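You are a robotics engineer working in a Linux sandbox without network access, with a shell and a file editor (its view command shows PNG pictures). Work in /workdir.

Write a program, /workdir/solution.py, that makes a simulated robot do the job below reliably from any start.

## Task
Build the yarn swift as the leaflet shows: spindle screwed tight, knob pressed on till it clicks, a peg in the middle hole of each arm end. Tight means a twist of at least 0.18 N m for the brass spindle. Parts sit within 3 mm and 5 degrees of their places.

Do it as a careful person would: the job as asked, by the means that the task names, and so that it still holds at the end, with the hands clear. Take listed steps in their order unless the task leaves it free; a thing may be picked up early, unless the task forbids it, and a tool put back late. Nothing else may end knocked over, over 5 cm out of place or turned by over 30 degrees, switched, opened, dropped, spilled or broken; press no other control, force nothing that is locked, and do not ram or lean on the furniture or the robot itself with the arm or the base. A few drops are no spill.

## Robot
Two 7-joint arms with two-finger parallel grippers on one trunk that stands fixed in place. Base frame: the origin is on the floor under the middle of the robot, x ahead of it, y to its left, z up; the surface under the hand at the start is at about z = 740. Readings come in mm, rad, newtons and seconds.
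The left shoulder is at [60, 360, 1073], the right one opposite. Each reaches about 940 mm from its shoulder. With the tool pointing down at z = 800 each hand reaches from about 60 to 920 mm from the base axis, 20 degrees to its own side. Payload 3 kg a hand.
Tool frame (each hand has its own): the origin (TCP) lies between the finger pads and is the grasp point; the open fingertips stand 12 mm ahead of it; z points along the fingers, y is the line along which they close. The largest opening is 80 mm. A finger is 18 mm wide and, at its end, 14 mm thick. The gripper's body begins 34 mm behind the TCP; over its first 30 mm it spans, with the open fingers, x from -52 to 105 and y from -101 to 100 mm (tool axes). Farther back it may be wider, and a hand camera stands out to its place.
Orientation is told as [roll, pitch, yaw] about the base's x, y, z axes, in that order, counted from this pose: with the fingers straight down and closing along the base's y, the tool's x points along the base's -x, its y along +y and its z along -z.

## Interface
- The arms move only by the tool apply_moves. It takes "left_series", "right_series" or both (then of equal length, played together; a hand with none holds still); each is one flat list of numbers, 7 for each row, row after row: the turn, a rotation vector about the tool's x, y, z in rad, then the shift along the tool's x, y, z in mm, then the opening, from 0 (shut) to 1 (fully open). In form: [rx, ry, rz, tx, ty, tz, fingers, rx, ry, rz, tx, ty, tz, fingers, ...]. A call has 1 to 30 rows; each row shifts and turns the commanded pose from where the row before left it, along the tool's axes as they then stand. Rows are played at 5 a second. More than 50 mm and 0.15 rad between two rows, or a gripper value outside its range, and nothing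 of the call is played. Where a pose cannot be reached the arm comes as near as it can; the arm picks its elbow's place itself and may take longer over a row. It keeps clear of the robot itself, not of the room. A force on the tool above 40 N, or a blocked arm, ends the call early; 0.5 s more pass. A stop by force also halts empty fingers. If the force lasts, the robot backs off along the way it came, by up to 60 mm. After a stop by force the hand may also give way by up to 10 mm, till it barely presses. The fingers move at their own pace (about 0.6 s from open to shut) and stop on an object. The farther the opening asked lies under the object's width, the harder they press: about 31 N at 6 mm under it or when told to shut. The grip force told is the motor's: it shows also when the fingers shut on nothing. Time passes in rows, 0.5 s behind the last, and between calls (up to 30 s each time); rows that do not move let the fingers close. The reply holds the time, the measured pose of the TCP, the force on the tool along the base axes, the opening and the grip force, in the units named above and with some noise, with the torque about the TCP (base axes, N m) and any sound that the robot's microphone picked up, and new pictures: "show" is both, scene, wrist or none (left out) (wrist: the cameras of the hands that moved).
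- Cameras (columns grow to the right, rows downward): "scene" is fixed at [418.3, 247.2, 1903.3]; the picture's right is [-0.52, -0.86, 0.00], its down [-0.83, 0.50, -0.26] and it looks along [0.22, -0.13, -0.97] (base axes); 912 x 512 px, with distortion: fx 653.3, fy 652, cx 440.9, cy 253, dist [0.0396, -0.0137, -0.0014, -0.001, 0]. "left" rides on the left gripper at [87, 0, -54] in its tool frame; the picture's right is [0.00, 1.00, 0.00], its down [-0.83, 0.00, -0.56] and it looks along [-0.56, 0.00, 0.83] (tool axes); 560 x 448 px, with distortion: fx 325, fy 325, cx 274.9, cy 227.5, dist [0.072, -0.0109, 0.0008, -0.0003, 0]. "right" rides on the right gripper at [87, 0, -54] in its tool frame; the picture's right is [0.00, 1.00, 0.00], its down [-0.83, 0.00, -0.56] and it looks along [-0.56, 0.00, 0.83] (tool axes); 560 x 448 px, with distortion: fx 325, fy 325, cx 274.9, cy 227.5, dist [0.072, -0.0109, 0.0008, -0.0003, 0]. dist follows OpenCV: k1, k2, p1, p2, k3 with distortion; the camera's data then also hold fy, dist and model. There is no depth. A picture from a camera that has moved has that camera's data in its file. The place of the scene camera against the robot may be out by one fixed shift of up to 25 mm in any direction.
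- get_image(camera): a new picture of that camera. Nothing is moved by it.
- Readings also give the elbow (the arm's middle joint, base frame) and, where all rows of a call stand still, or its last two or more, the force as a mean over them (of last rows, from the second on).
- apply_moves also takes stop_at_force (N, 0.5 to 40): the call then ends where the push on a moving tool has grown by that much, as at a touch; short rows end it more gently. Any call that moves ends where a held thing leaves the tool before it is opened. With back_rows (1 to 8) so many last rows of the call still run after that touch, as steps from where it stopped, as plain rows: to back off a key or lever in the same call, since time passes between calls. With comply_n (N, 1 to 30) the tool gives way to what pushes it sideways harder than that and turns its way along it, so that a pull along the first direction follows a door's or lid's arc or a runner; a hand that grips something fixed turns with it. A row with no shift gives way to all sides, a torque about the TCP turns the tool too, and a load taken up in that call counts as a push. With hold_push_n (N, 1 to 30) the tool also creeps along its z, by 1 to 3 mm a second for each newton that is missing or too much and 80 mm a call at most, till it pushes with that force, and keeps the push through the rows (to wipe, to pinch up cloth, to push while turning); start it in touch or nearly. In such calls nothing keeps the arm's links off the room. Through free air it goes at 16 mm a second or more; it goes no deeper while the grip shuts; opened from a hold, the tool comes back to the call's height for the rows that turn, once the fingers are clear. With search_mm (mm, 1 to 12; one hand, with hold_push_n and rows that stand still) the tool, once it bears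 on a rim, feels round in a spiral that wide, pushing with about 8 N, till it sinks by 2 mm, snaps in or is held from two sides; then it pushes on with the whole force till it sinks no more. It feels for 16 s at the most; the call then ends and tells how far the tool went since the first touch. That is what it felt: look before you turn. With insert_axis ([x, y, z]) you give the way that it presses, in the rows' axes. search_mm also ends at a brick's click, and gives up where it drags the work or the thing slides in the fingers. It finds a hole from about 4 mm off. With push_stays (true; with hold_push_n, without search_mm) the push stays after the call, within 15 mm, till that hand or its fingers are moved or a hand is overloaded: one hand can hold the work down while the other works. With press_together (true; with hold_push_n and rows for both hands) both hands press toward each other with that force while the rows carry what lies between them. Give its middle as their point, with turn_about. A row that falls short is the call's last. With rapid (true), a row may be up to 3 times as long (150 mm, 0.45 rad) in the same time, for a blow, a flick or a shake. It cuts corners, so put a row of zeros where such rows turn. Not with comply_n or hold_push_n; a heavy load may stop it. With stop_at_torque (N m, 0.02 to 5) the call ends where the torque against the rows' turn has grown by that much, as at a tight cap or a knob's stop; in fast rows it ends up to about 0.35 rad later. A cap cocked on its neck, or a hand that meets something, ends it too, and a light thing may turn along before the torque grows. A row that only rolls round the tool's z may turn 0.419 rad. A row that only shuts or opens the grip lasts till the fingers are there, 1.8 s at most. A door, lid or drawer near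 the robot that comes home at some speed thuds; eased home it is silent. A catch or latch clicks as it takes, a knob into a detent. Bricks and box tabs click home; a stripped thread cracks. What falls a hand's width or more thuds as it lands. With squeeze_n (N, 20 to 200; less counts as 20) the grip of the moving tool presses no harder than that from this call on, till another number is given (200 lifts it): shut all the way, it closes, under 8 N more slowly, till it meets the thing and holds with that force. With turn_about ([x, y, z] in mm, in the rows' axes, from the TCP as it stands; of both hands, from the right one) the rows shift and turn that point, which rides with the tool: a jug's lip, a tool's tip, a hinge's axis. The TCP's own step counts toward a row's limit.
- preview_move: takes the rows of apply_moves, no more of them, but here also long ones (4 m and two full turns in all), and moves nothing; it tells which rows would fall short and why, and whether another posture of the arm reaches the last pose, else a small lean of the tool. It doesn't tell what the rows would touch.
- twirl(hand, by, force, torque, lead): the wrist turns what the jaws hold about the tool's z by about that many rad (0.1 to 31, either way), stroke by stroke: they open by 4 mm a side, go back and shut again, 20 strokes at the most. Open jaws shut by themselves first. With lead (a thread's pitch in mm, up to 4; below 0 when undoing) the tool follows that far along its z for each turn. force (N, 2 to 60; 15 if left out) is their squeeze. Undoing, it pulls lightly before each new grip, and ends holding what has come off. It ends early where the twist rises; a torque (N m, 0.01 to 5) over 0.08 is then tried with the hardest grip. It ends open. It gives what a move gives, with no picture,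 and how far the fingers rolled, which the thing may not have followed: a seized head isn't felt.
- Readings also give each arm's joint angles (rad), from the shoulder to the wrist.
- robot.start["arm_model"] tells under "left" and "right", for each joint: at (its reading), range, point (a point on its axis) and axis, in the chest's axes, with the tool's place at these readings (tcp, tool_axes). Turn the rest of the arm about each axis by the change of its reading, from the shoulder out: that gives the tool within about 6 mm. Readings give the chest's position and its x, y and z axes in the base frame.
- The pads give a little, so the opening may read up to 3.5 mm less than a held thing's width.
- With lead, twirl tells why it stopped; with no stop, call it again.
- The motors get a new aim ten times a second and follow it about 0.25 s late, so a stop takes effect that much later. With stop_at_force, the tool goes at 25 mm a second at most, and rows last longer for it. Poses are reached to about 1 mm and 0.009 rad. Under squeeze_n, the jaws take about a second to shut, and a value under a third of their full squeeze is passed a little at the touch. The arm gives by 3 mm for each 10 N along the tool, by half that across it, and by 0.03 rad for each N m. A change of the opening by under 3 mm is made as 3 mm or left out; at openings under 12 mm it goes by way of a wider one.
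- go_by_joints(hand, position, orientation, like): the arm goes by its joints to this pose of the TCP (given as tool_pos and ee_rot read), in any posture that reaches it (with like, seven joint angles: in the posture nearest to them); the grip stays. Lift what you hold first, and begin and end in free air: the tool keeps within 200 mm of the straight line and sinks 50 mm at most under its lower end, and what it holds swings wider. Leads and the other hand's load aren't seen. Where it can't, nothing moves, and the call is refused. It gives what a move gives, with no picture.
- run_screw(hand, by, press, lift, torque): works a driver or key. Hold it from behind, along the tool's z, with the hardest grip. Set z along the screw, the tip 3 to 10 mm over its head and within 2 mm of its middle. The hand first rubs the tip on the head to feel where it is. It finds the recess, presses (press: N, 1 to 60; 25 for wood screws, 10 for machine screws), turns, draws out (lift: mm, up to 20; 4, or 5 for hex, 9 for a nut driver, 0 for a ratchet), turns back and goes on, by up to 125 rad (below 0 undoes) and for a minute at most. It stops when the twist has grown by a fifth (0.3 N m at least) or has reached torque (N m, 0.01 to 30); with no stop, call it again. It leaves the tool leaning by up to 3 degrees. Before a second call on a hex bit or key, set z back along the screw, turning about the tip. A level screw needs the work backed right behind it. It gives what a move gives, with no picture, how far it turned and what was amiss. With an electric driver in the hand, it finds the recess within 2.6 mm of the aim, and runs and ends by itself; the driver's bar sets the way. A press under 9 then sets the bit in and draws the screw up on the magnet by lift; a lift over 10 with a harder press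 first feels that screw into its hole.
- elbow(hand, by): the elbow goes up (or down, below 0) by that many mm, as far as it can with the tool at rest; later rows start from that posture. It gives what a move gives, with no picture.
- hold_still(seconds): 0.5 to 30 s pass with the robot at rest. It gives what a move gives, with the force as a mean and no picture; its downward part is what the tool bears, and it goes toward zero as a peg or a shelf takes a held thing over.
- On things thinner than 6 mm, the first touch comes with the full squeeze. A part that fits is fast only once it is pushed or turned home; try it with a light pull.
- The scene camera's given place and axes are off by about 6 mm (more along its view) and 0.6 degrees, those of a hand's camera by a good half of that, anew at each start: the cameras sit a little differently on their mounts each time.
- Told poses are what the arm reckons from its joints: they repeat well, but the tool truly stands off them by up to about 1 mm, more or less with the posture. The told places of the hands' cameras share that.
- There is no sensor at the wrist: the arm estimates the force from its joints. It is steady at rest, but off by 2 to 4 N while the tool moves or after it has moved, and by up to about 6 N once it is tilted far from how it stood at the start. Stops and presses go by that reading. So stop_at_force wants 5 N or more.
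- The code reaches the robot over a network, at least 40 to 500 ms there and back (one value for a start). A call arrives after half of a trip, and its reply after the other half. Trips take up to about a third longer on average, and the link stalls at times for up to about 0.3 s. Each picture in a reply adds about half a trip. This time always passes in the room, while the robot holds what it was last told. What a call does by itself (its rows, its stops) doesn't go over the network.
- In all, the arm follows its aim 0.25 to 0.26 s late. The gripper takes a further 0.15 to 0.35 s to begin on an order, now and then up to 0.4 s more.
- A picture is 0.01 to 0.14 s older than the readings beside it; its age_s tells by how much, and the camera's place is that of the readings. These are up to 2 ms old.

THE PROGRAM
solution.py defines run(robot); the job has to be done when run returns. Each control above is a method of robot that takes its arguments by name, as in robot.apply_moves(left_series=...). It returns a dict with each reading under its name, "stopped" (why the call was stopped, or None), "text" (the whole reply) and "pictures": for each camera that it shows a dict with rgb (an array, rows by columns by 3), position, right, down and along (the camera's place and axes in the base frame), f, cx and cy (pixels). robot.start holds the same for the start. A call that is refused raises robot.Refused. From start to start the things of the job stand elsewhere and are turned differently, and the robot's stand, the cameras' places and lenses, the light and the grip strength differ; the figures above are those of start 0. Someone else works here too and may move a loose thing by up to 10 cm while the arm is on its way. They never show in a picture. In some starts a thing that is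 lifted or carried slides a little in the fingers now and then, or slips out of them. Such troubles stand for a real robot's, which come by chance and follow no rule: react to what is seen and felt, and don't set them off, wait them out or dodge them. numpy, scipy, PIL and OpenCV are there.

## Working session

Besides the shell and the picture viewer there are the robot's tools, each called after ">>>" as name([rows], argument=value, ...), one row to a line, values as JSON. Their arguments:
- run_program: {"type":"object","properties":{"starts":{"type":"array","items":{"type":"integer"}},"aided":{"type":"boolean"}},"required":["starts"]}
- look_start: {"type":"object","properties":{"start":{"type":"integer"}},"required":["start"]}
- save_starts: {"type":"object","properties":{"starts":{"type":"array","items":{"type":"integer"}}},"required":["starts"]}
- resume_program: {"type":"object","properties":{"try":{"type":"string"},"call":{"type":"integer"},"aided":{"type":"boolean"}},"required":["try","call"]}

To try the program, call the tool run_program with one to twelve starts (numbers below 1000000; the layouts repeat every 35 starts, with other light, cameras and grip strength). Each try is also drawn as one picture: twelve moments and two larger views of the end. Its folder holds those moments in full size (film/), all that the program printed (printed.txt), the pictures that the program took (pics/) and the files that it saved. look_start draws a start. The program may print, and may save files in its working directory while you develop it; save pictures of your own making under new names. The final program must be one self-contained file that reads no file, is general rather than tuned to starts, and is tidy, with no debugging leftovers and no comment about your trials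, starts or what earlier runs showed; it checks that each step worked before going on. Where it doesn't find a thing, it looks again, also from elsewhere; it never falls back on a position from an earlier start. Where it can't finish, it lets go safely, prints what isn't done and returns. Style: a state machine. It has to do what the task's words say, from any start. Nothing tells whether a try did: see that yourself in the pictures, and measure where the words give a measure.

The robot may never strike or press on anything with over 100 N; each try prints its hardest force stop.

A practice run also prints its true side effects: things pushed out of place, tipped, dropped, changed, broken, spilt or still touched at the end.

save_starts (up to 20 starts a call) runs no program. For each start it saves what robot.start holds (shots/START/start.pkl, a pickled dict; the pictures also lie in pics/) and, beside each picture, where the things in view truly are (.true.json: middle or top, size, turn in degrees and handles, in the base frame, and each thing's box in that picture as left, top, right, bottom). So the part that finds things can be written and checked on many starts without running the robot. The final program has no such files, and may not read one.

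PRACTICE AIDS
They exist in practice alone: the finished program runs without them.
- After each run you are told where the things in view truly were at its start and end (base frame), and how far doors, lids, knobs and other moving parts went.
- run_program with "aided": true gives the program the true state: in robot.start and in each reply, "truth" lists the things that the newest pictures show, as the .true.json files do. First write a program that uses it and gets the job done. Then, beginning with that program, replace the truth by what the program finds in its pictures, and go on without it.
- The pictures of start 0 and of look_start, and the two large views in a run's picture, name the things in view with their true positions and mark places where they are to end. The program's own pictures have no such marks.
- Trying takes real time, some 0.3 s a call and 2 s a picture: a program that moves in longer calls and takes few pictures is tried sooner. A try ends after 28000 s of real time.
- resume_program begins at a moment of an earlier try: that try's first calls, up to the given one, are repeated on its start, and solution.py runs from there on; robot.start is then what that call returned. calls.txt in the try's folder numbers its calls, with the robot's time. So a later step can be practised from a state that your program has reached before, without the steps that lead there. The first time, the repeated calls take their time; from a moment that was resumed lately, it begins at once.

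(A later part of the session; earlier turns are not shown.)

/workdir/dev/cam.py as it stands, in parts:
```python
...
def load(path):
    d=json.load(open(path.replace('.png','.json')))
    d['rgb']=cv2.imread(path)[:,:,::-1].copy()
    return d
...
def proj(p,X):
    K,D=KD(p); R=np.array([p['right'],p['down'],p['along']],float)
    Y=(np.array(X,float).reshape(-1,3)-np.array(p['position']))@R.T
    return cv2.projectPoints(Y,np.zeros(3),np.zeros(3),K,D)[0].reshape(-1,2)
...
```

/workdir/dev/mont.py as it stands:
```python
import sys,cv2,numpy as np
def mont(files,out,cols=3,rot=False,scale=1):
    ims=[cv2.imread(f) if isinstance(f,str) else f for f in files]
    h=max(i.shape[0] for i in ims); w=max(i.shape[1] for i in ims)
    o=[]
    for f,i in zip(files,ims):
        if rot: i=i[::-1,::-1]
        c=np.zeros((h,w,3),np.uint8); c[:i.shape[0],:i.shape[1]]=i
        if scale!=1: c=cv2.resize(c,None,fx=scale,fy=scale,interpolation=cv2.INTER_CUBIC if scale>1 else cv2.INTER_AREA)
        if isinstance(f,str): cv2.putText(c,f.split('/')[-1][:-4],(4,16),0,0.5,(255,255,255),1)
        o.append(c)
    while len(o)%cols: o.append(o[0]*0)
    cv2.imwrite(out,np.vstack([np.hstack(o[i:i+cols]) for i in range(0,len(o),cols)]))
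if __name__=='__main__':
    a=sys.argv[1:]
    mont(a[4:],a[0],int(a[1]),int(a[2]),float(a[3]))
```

View /tmp/a.png

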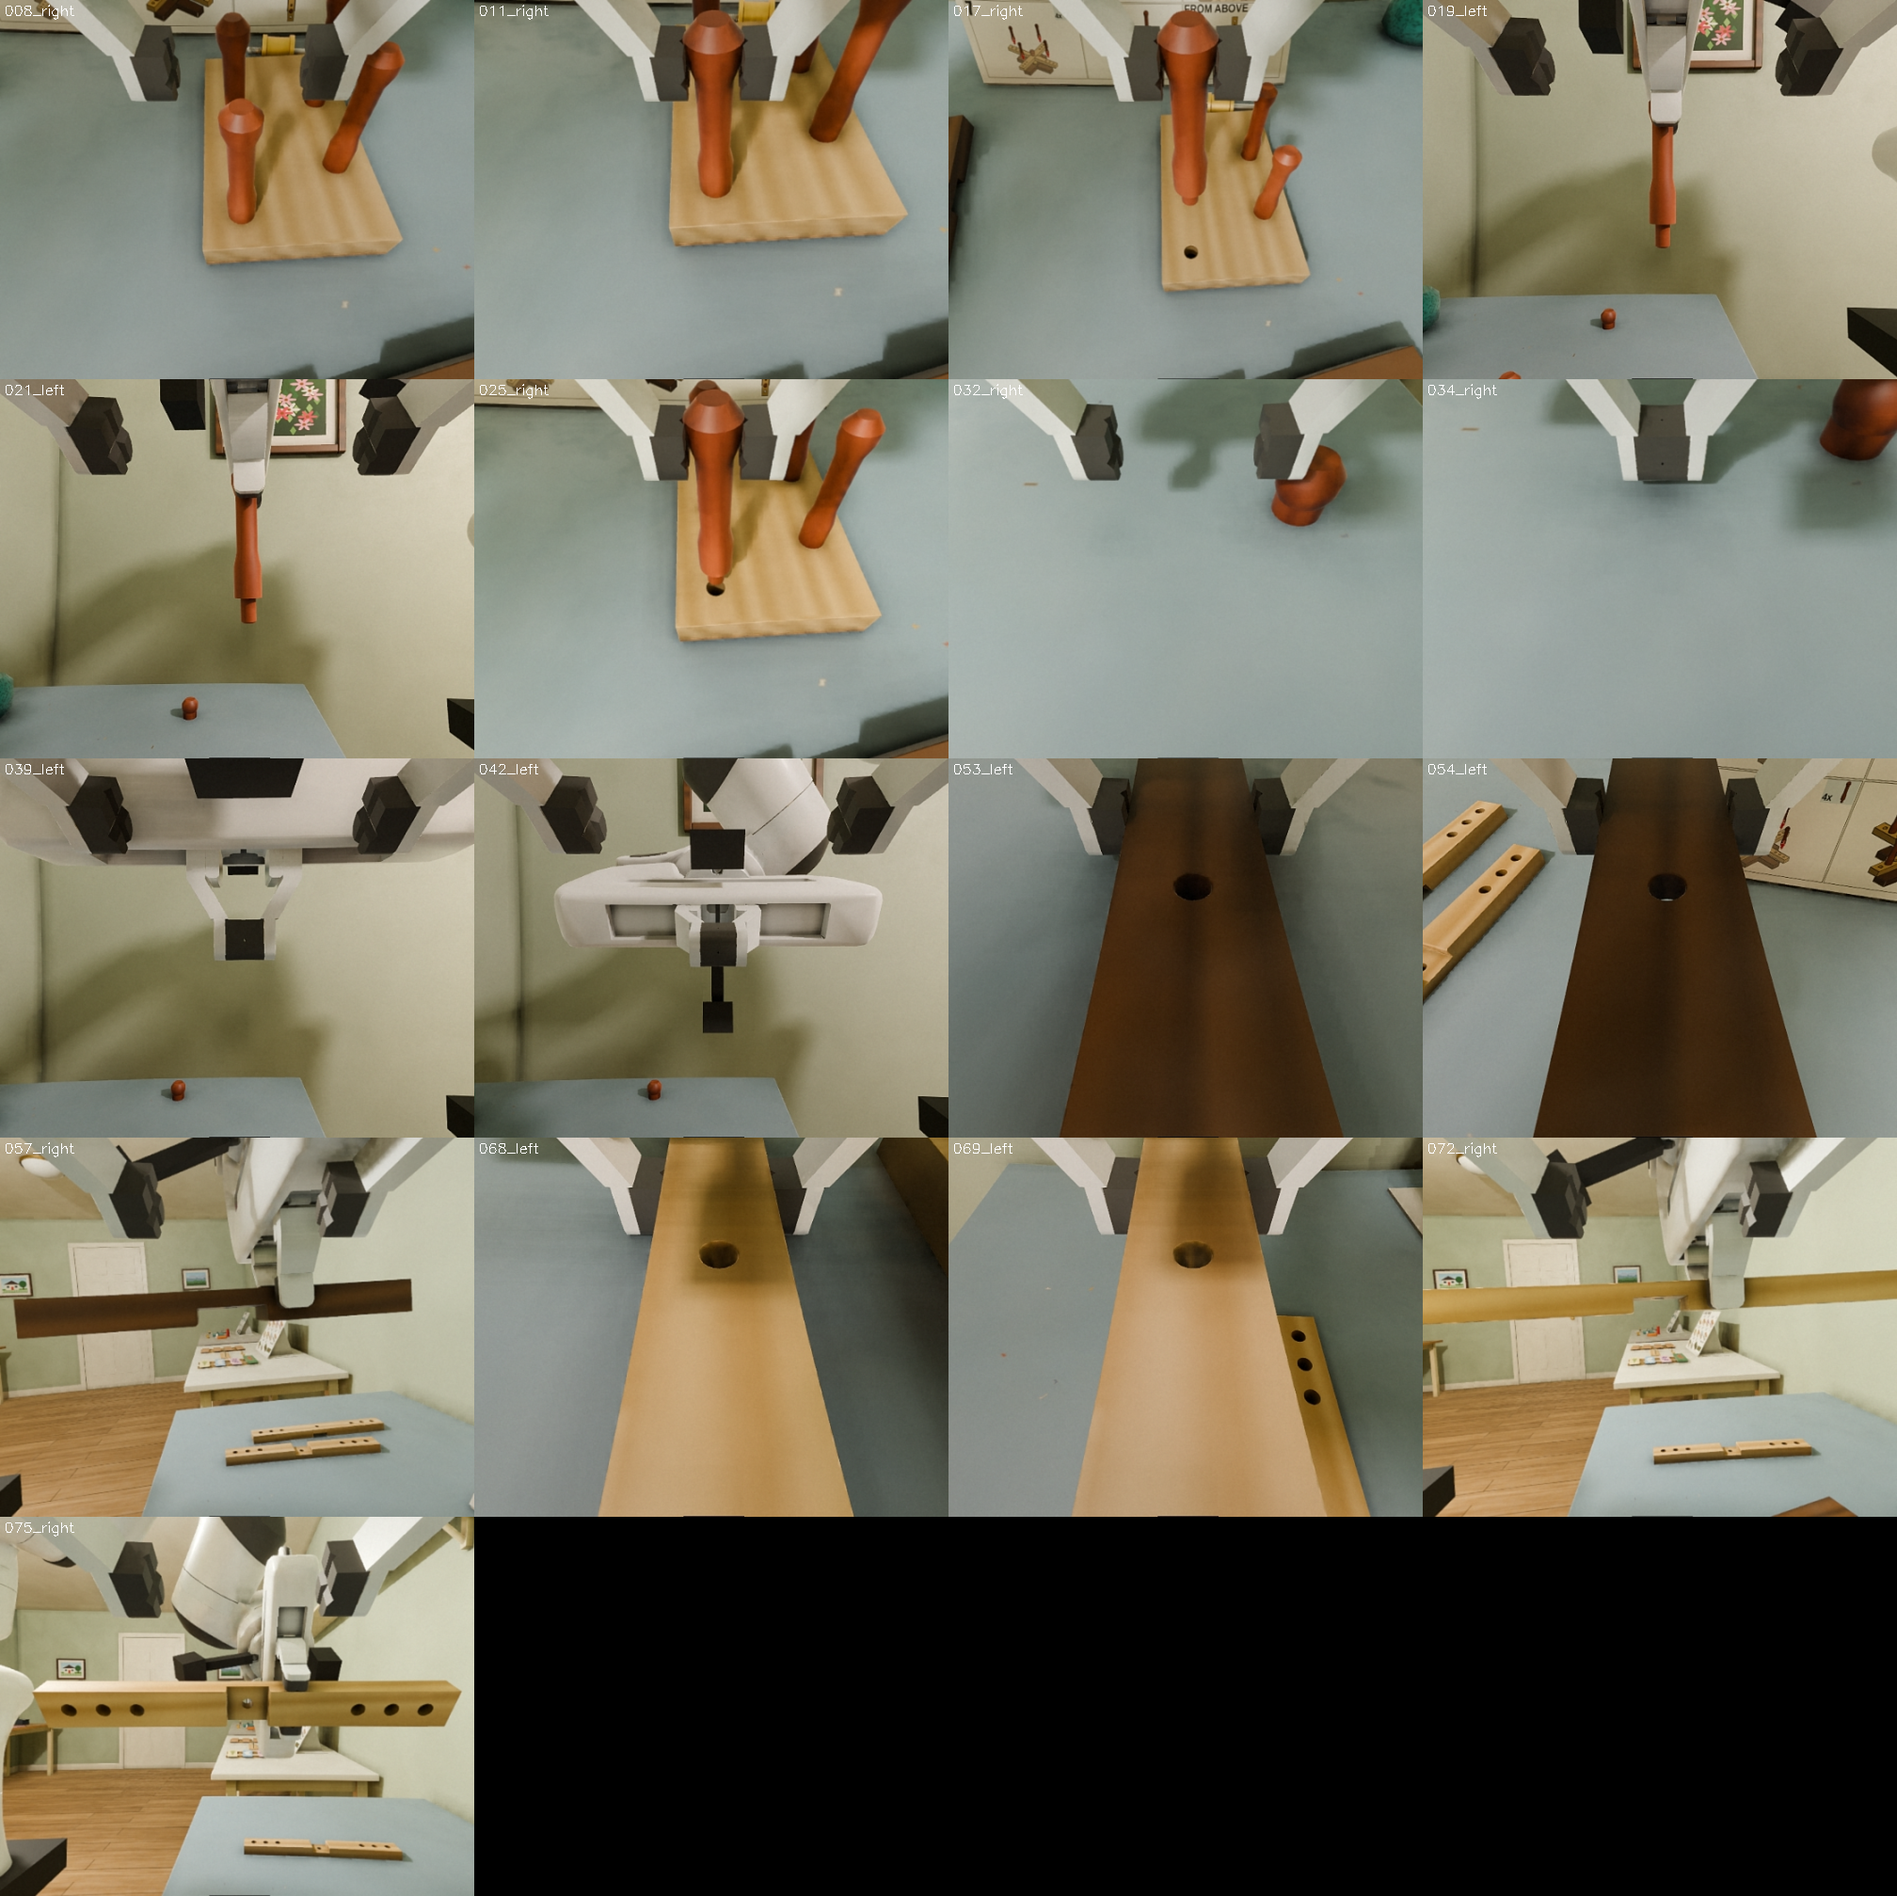

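```bash
cd /workdir; cat >> dev/cam.py <<'E'
def plane(p,o,u,v,ur,vr,s,grid=10):
    us=np.arange(ur[0],ur[1],1/s); vs=np.arange(vr[1],vr[0],-1/s)
    U,V=np.meshgrid(us,vs)
    X=np.array(o)+U[...,None]*np.array(u,float)+V[...,None]*np.array(v,float)
    uv=proj(p,X.reshape(-1,3)).reshape(*U.shape,2).astype(np.float32)
    im=np.ascontiguousarray(cv2.remap(p['rgb'],uv[...,0],uv[...,1],cv2.INTER_CUBIC)[:,:,::-1])
    ov=im.copy()
    for a in range(int(np.ceil(ur[0]/grid))*grid,int(ur[1]),grid):
        x=int(round((a-ur[0])*s)); cv2.line(ov,(x,0),(x,im.shape[0]),(255,255,0),1); cv2.putText(im,str(a),(x+1,10),0,0.35,(255,0,0)); cv2.putText(ov,str(a),(x+1,10),0,0.35,(255,0,0))
    for a in range(int(np.ceil(vr[0]/grid))*grid,int(vr[1]),grid):
        y=int(round((vr[1]-a)*s)); cv2.line(ov,(0,y),(im.shape[1],y),(255,255,0),1); cv2.putText(im,str(a),(1,y-1),0,0.35,(255,0,0)); cv2.putText(ov,str(a),(1,y-1),0,0.35,(255,0,0))
    return cv2.addWeighted(im,0.65,ov,0.35,0)
E
python3 -c "
import sys; sys.path.insert(0,'dev')
from cam import *
from mont import mont
L=lambda r,n: load(f'runs/{r}_start0/pics/{n}.png')
a=plane(L('006','019_left'),[560,-60,960],[1,0,0],[0,0,1],(-25,25),(-10,105),8,5)
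b=plane(L('004','002_right'),[844,-85,756],[np.cos(-.087),np.sin(-.087),0],[np.sin(-.087),-np.cos(-.087),0],(-25,25),(-55,60),8,5)
c=plane(L('004','017_right'),[844,-85,756],[np.cos(-.087),np.sin(-.087),0],[np.sin(-.087),-np.cos(-.087),0],(-25,25),(-55,60),8,5)
d=plane(L('006','039_left'),[560,-60,1050],[1,0,0],[0,0,1],(-25,25),(-25,90),8,5)
e=plane(L('006','019_left'),[660,-403,740],[1,0.2,0],[0,0,1],(-25,25),(-25,90),8,5)
cv2.imwrite('/tmp/a.png',np.hstack([a,b,c,d,e]))
a=plane(L('005','088_left'),[560,-130,1000],[-1,0,0],[0,0,1],(-120,200),(-30,300),2.8,20)
b=plane(L('005','090_left'),[560,-130,1000],[-1,0,0],[0,0,1],(-120,200),(-30,300),2.8,20)
cv2.imwrite('/tmp/b.png',np.hstack([a,b]))
"; python3 dev/mont.py /tmp/c.png 3 1 1.1 runs/005_start0/pics/0{67,68,70}_right.png
```

```text
(no output)
```

View /tmp/a.png

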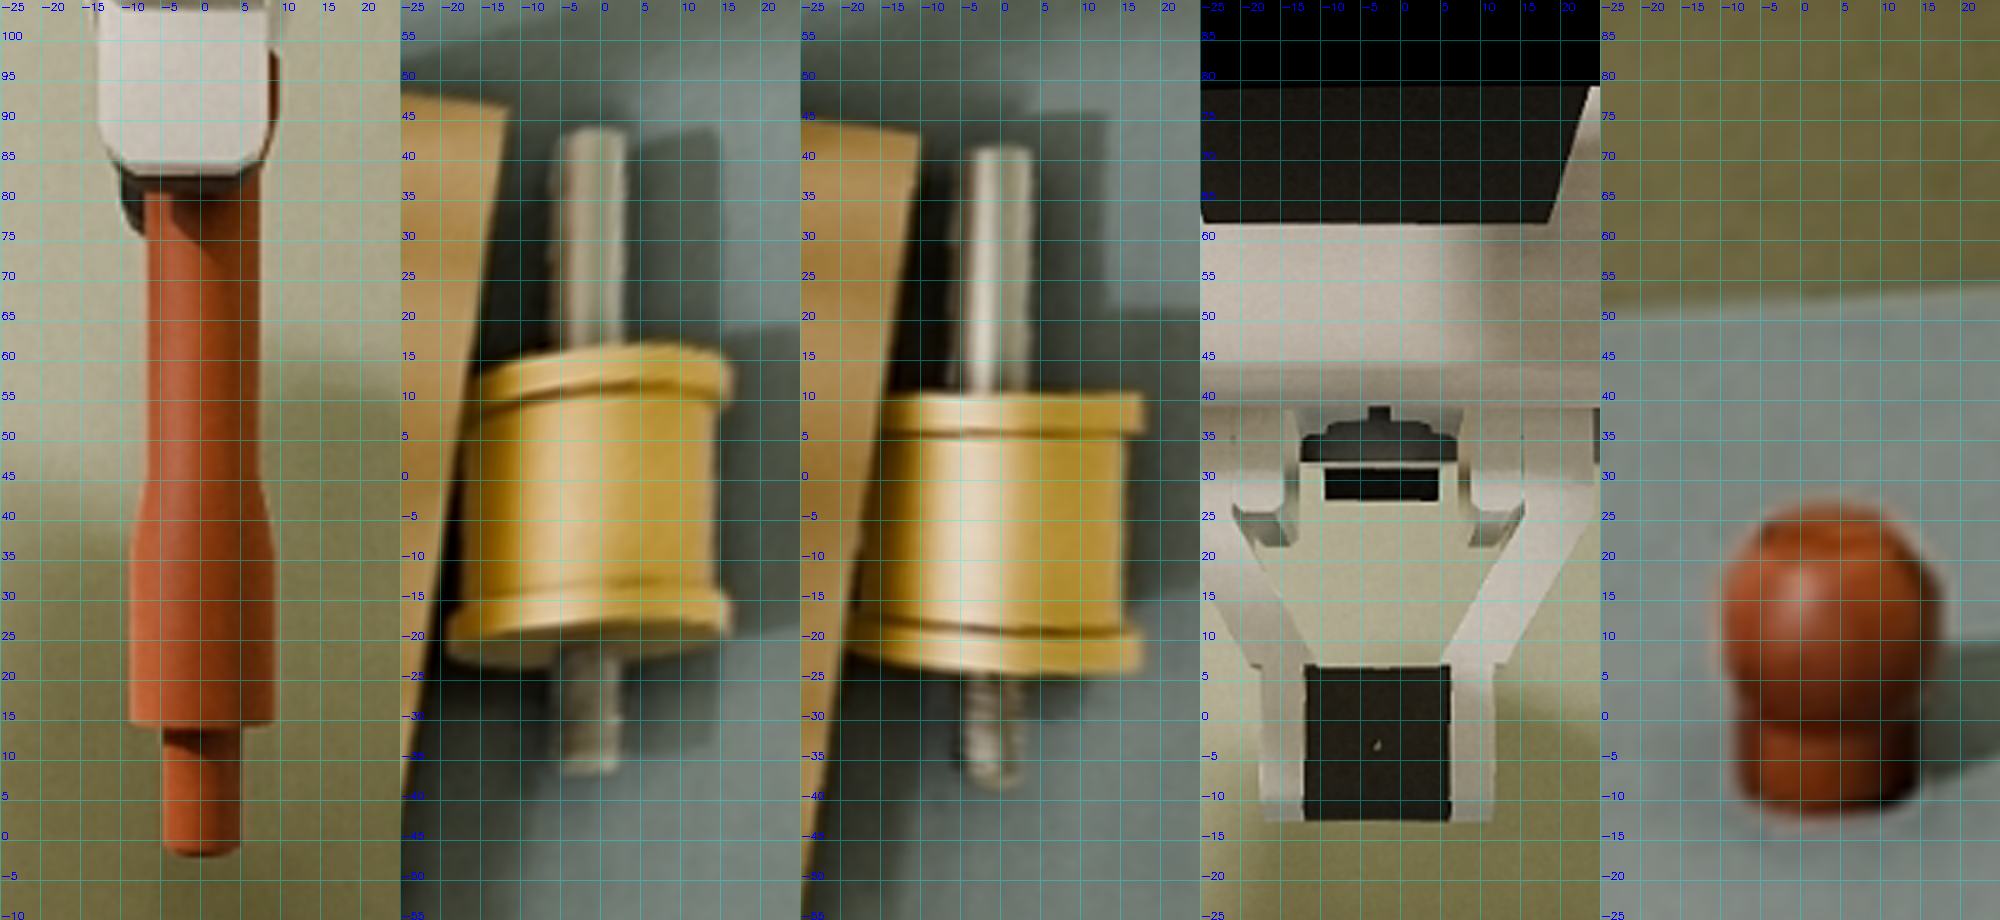

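View /tmp/b.png

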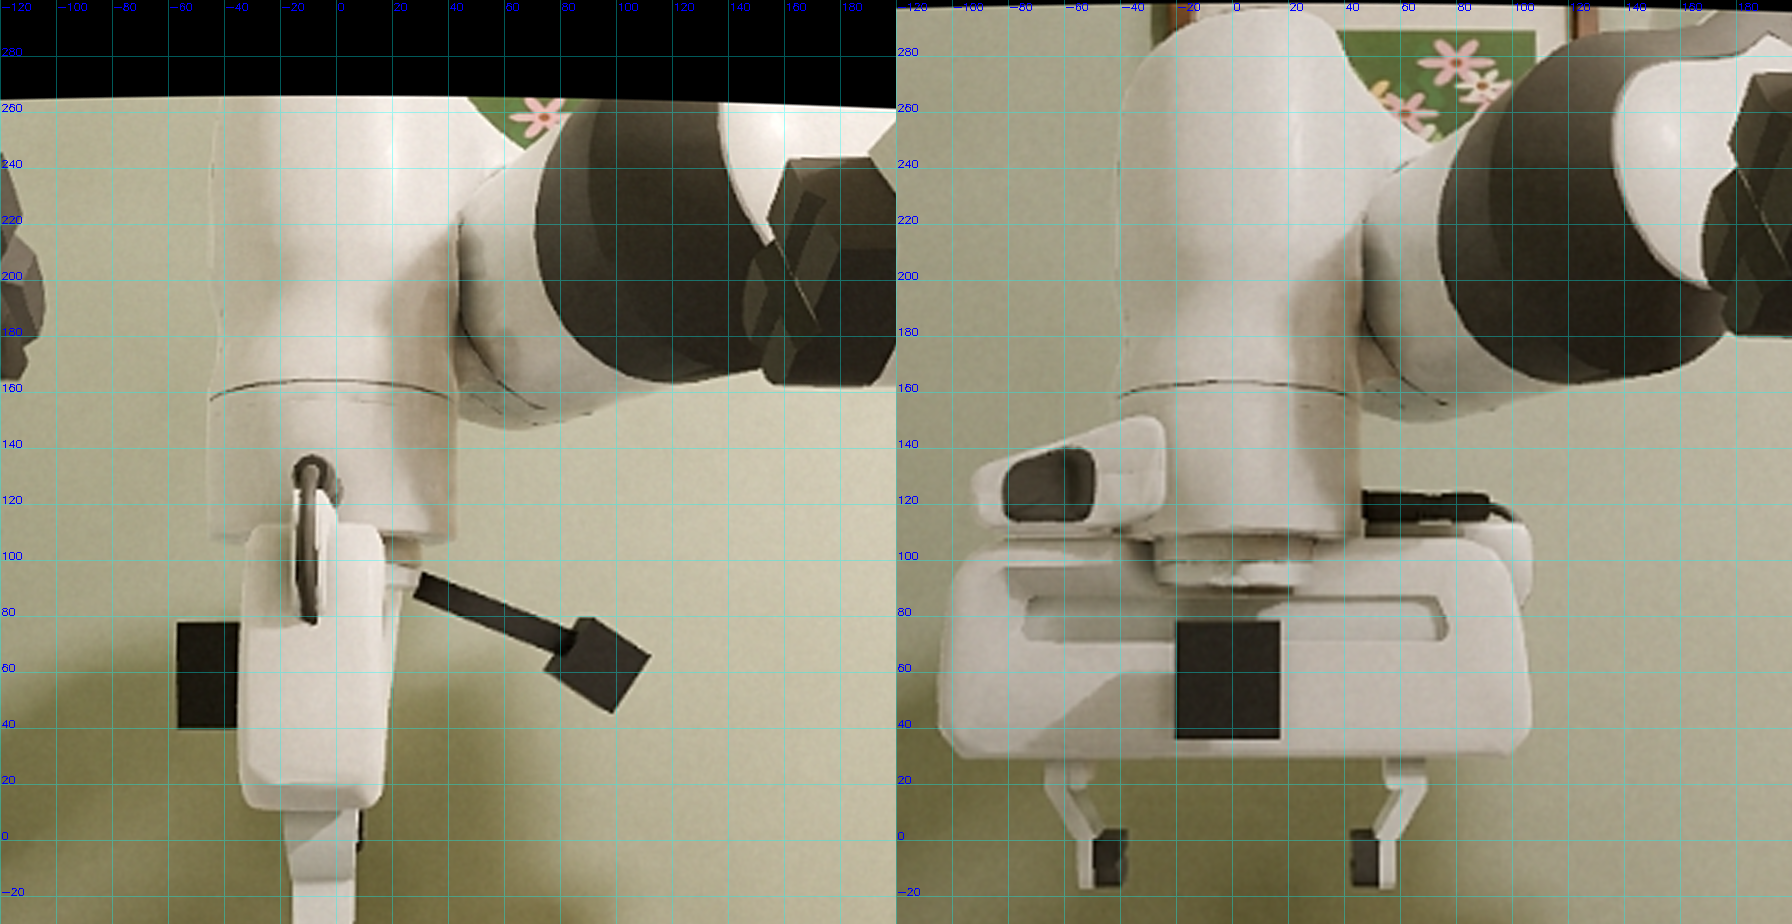

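View /tmp/c.png

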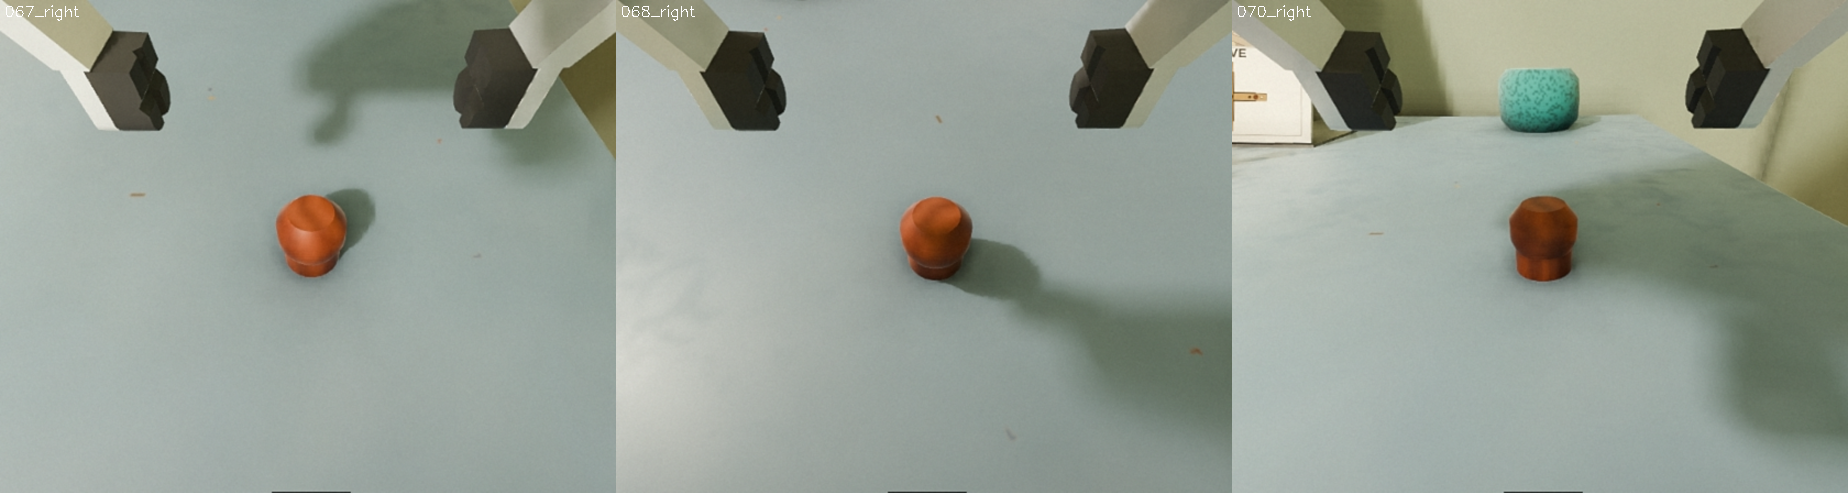

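```bash
cd /workdir; python3 - <<'E'
import cv2,numpy as np,sys
sys.path.insert(0,'dev')
from mont import mont
mont([f'shots/{i}/pics/000_right.png' for i in range(35)],'/tmp/a.png',7,1,0.5)
hs=[]
for i in range(35):
    H=0
    for c in ('left','right'):
        im=cv2.GaussianBlur(cv2.imread(f'shots/{i}/pics/000_{c}.png').astype(np.float32),(0,0),0.8)[:300]
        L=np.log(im+8); a=L[...,2]-L[...,1]; b=L[...,1]-L[...,0]
        H=H+np.histogram2d(b.ravel(),a.ravel(),bins=[140,140],range=[[-.3,1.4],[-.4,1.3]])[0]
    h=cv2.applyColorMap(np.clip(np.log1p(H)*30,0,255).astype(np.uint8)[::-1],cv2.COLORMAP_JET)
    h=cv2.resize(h,None,fx=2,fy=2,interpolation=0)
    for v in (0,.5,1):
        x=int((v+.4)/1.7*280); y=int((1.4-v)/1.7*280); cv2.line(h,(x,0),(x,280),(255,255,255)); cv2.line(h,(0,y),(280,y),(255,255,255))
    cv2.putText(h,str(i),(5,15),0,.5,(255,255,255)); hs.append(h)
mont(hs,'/tmp/b.png',7)
E
```

```text
(no output)
```

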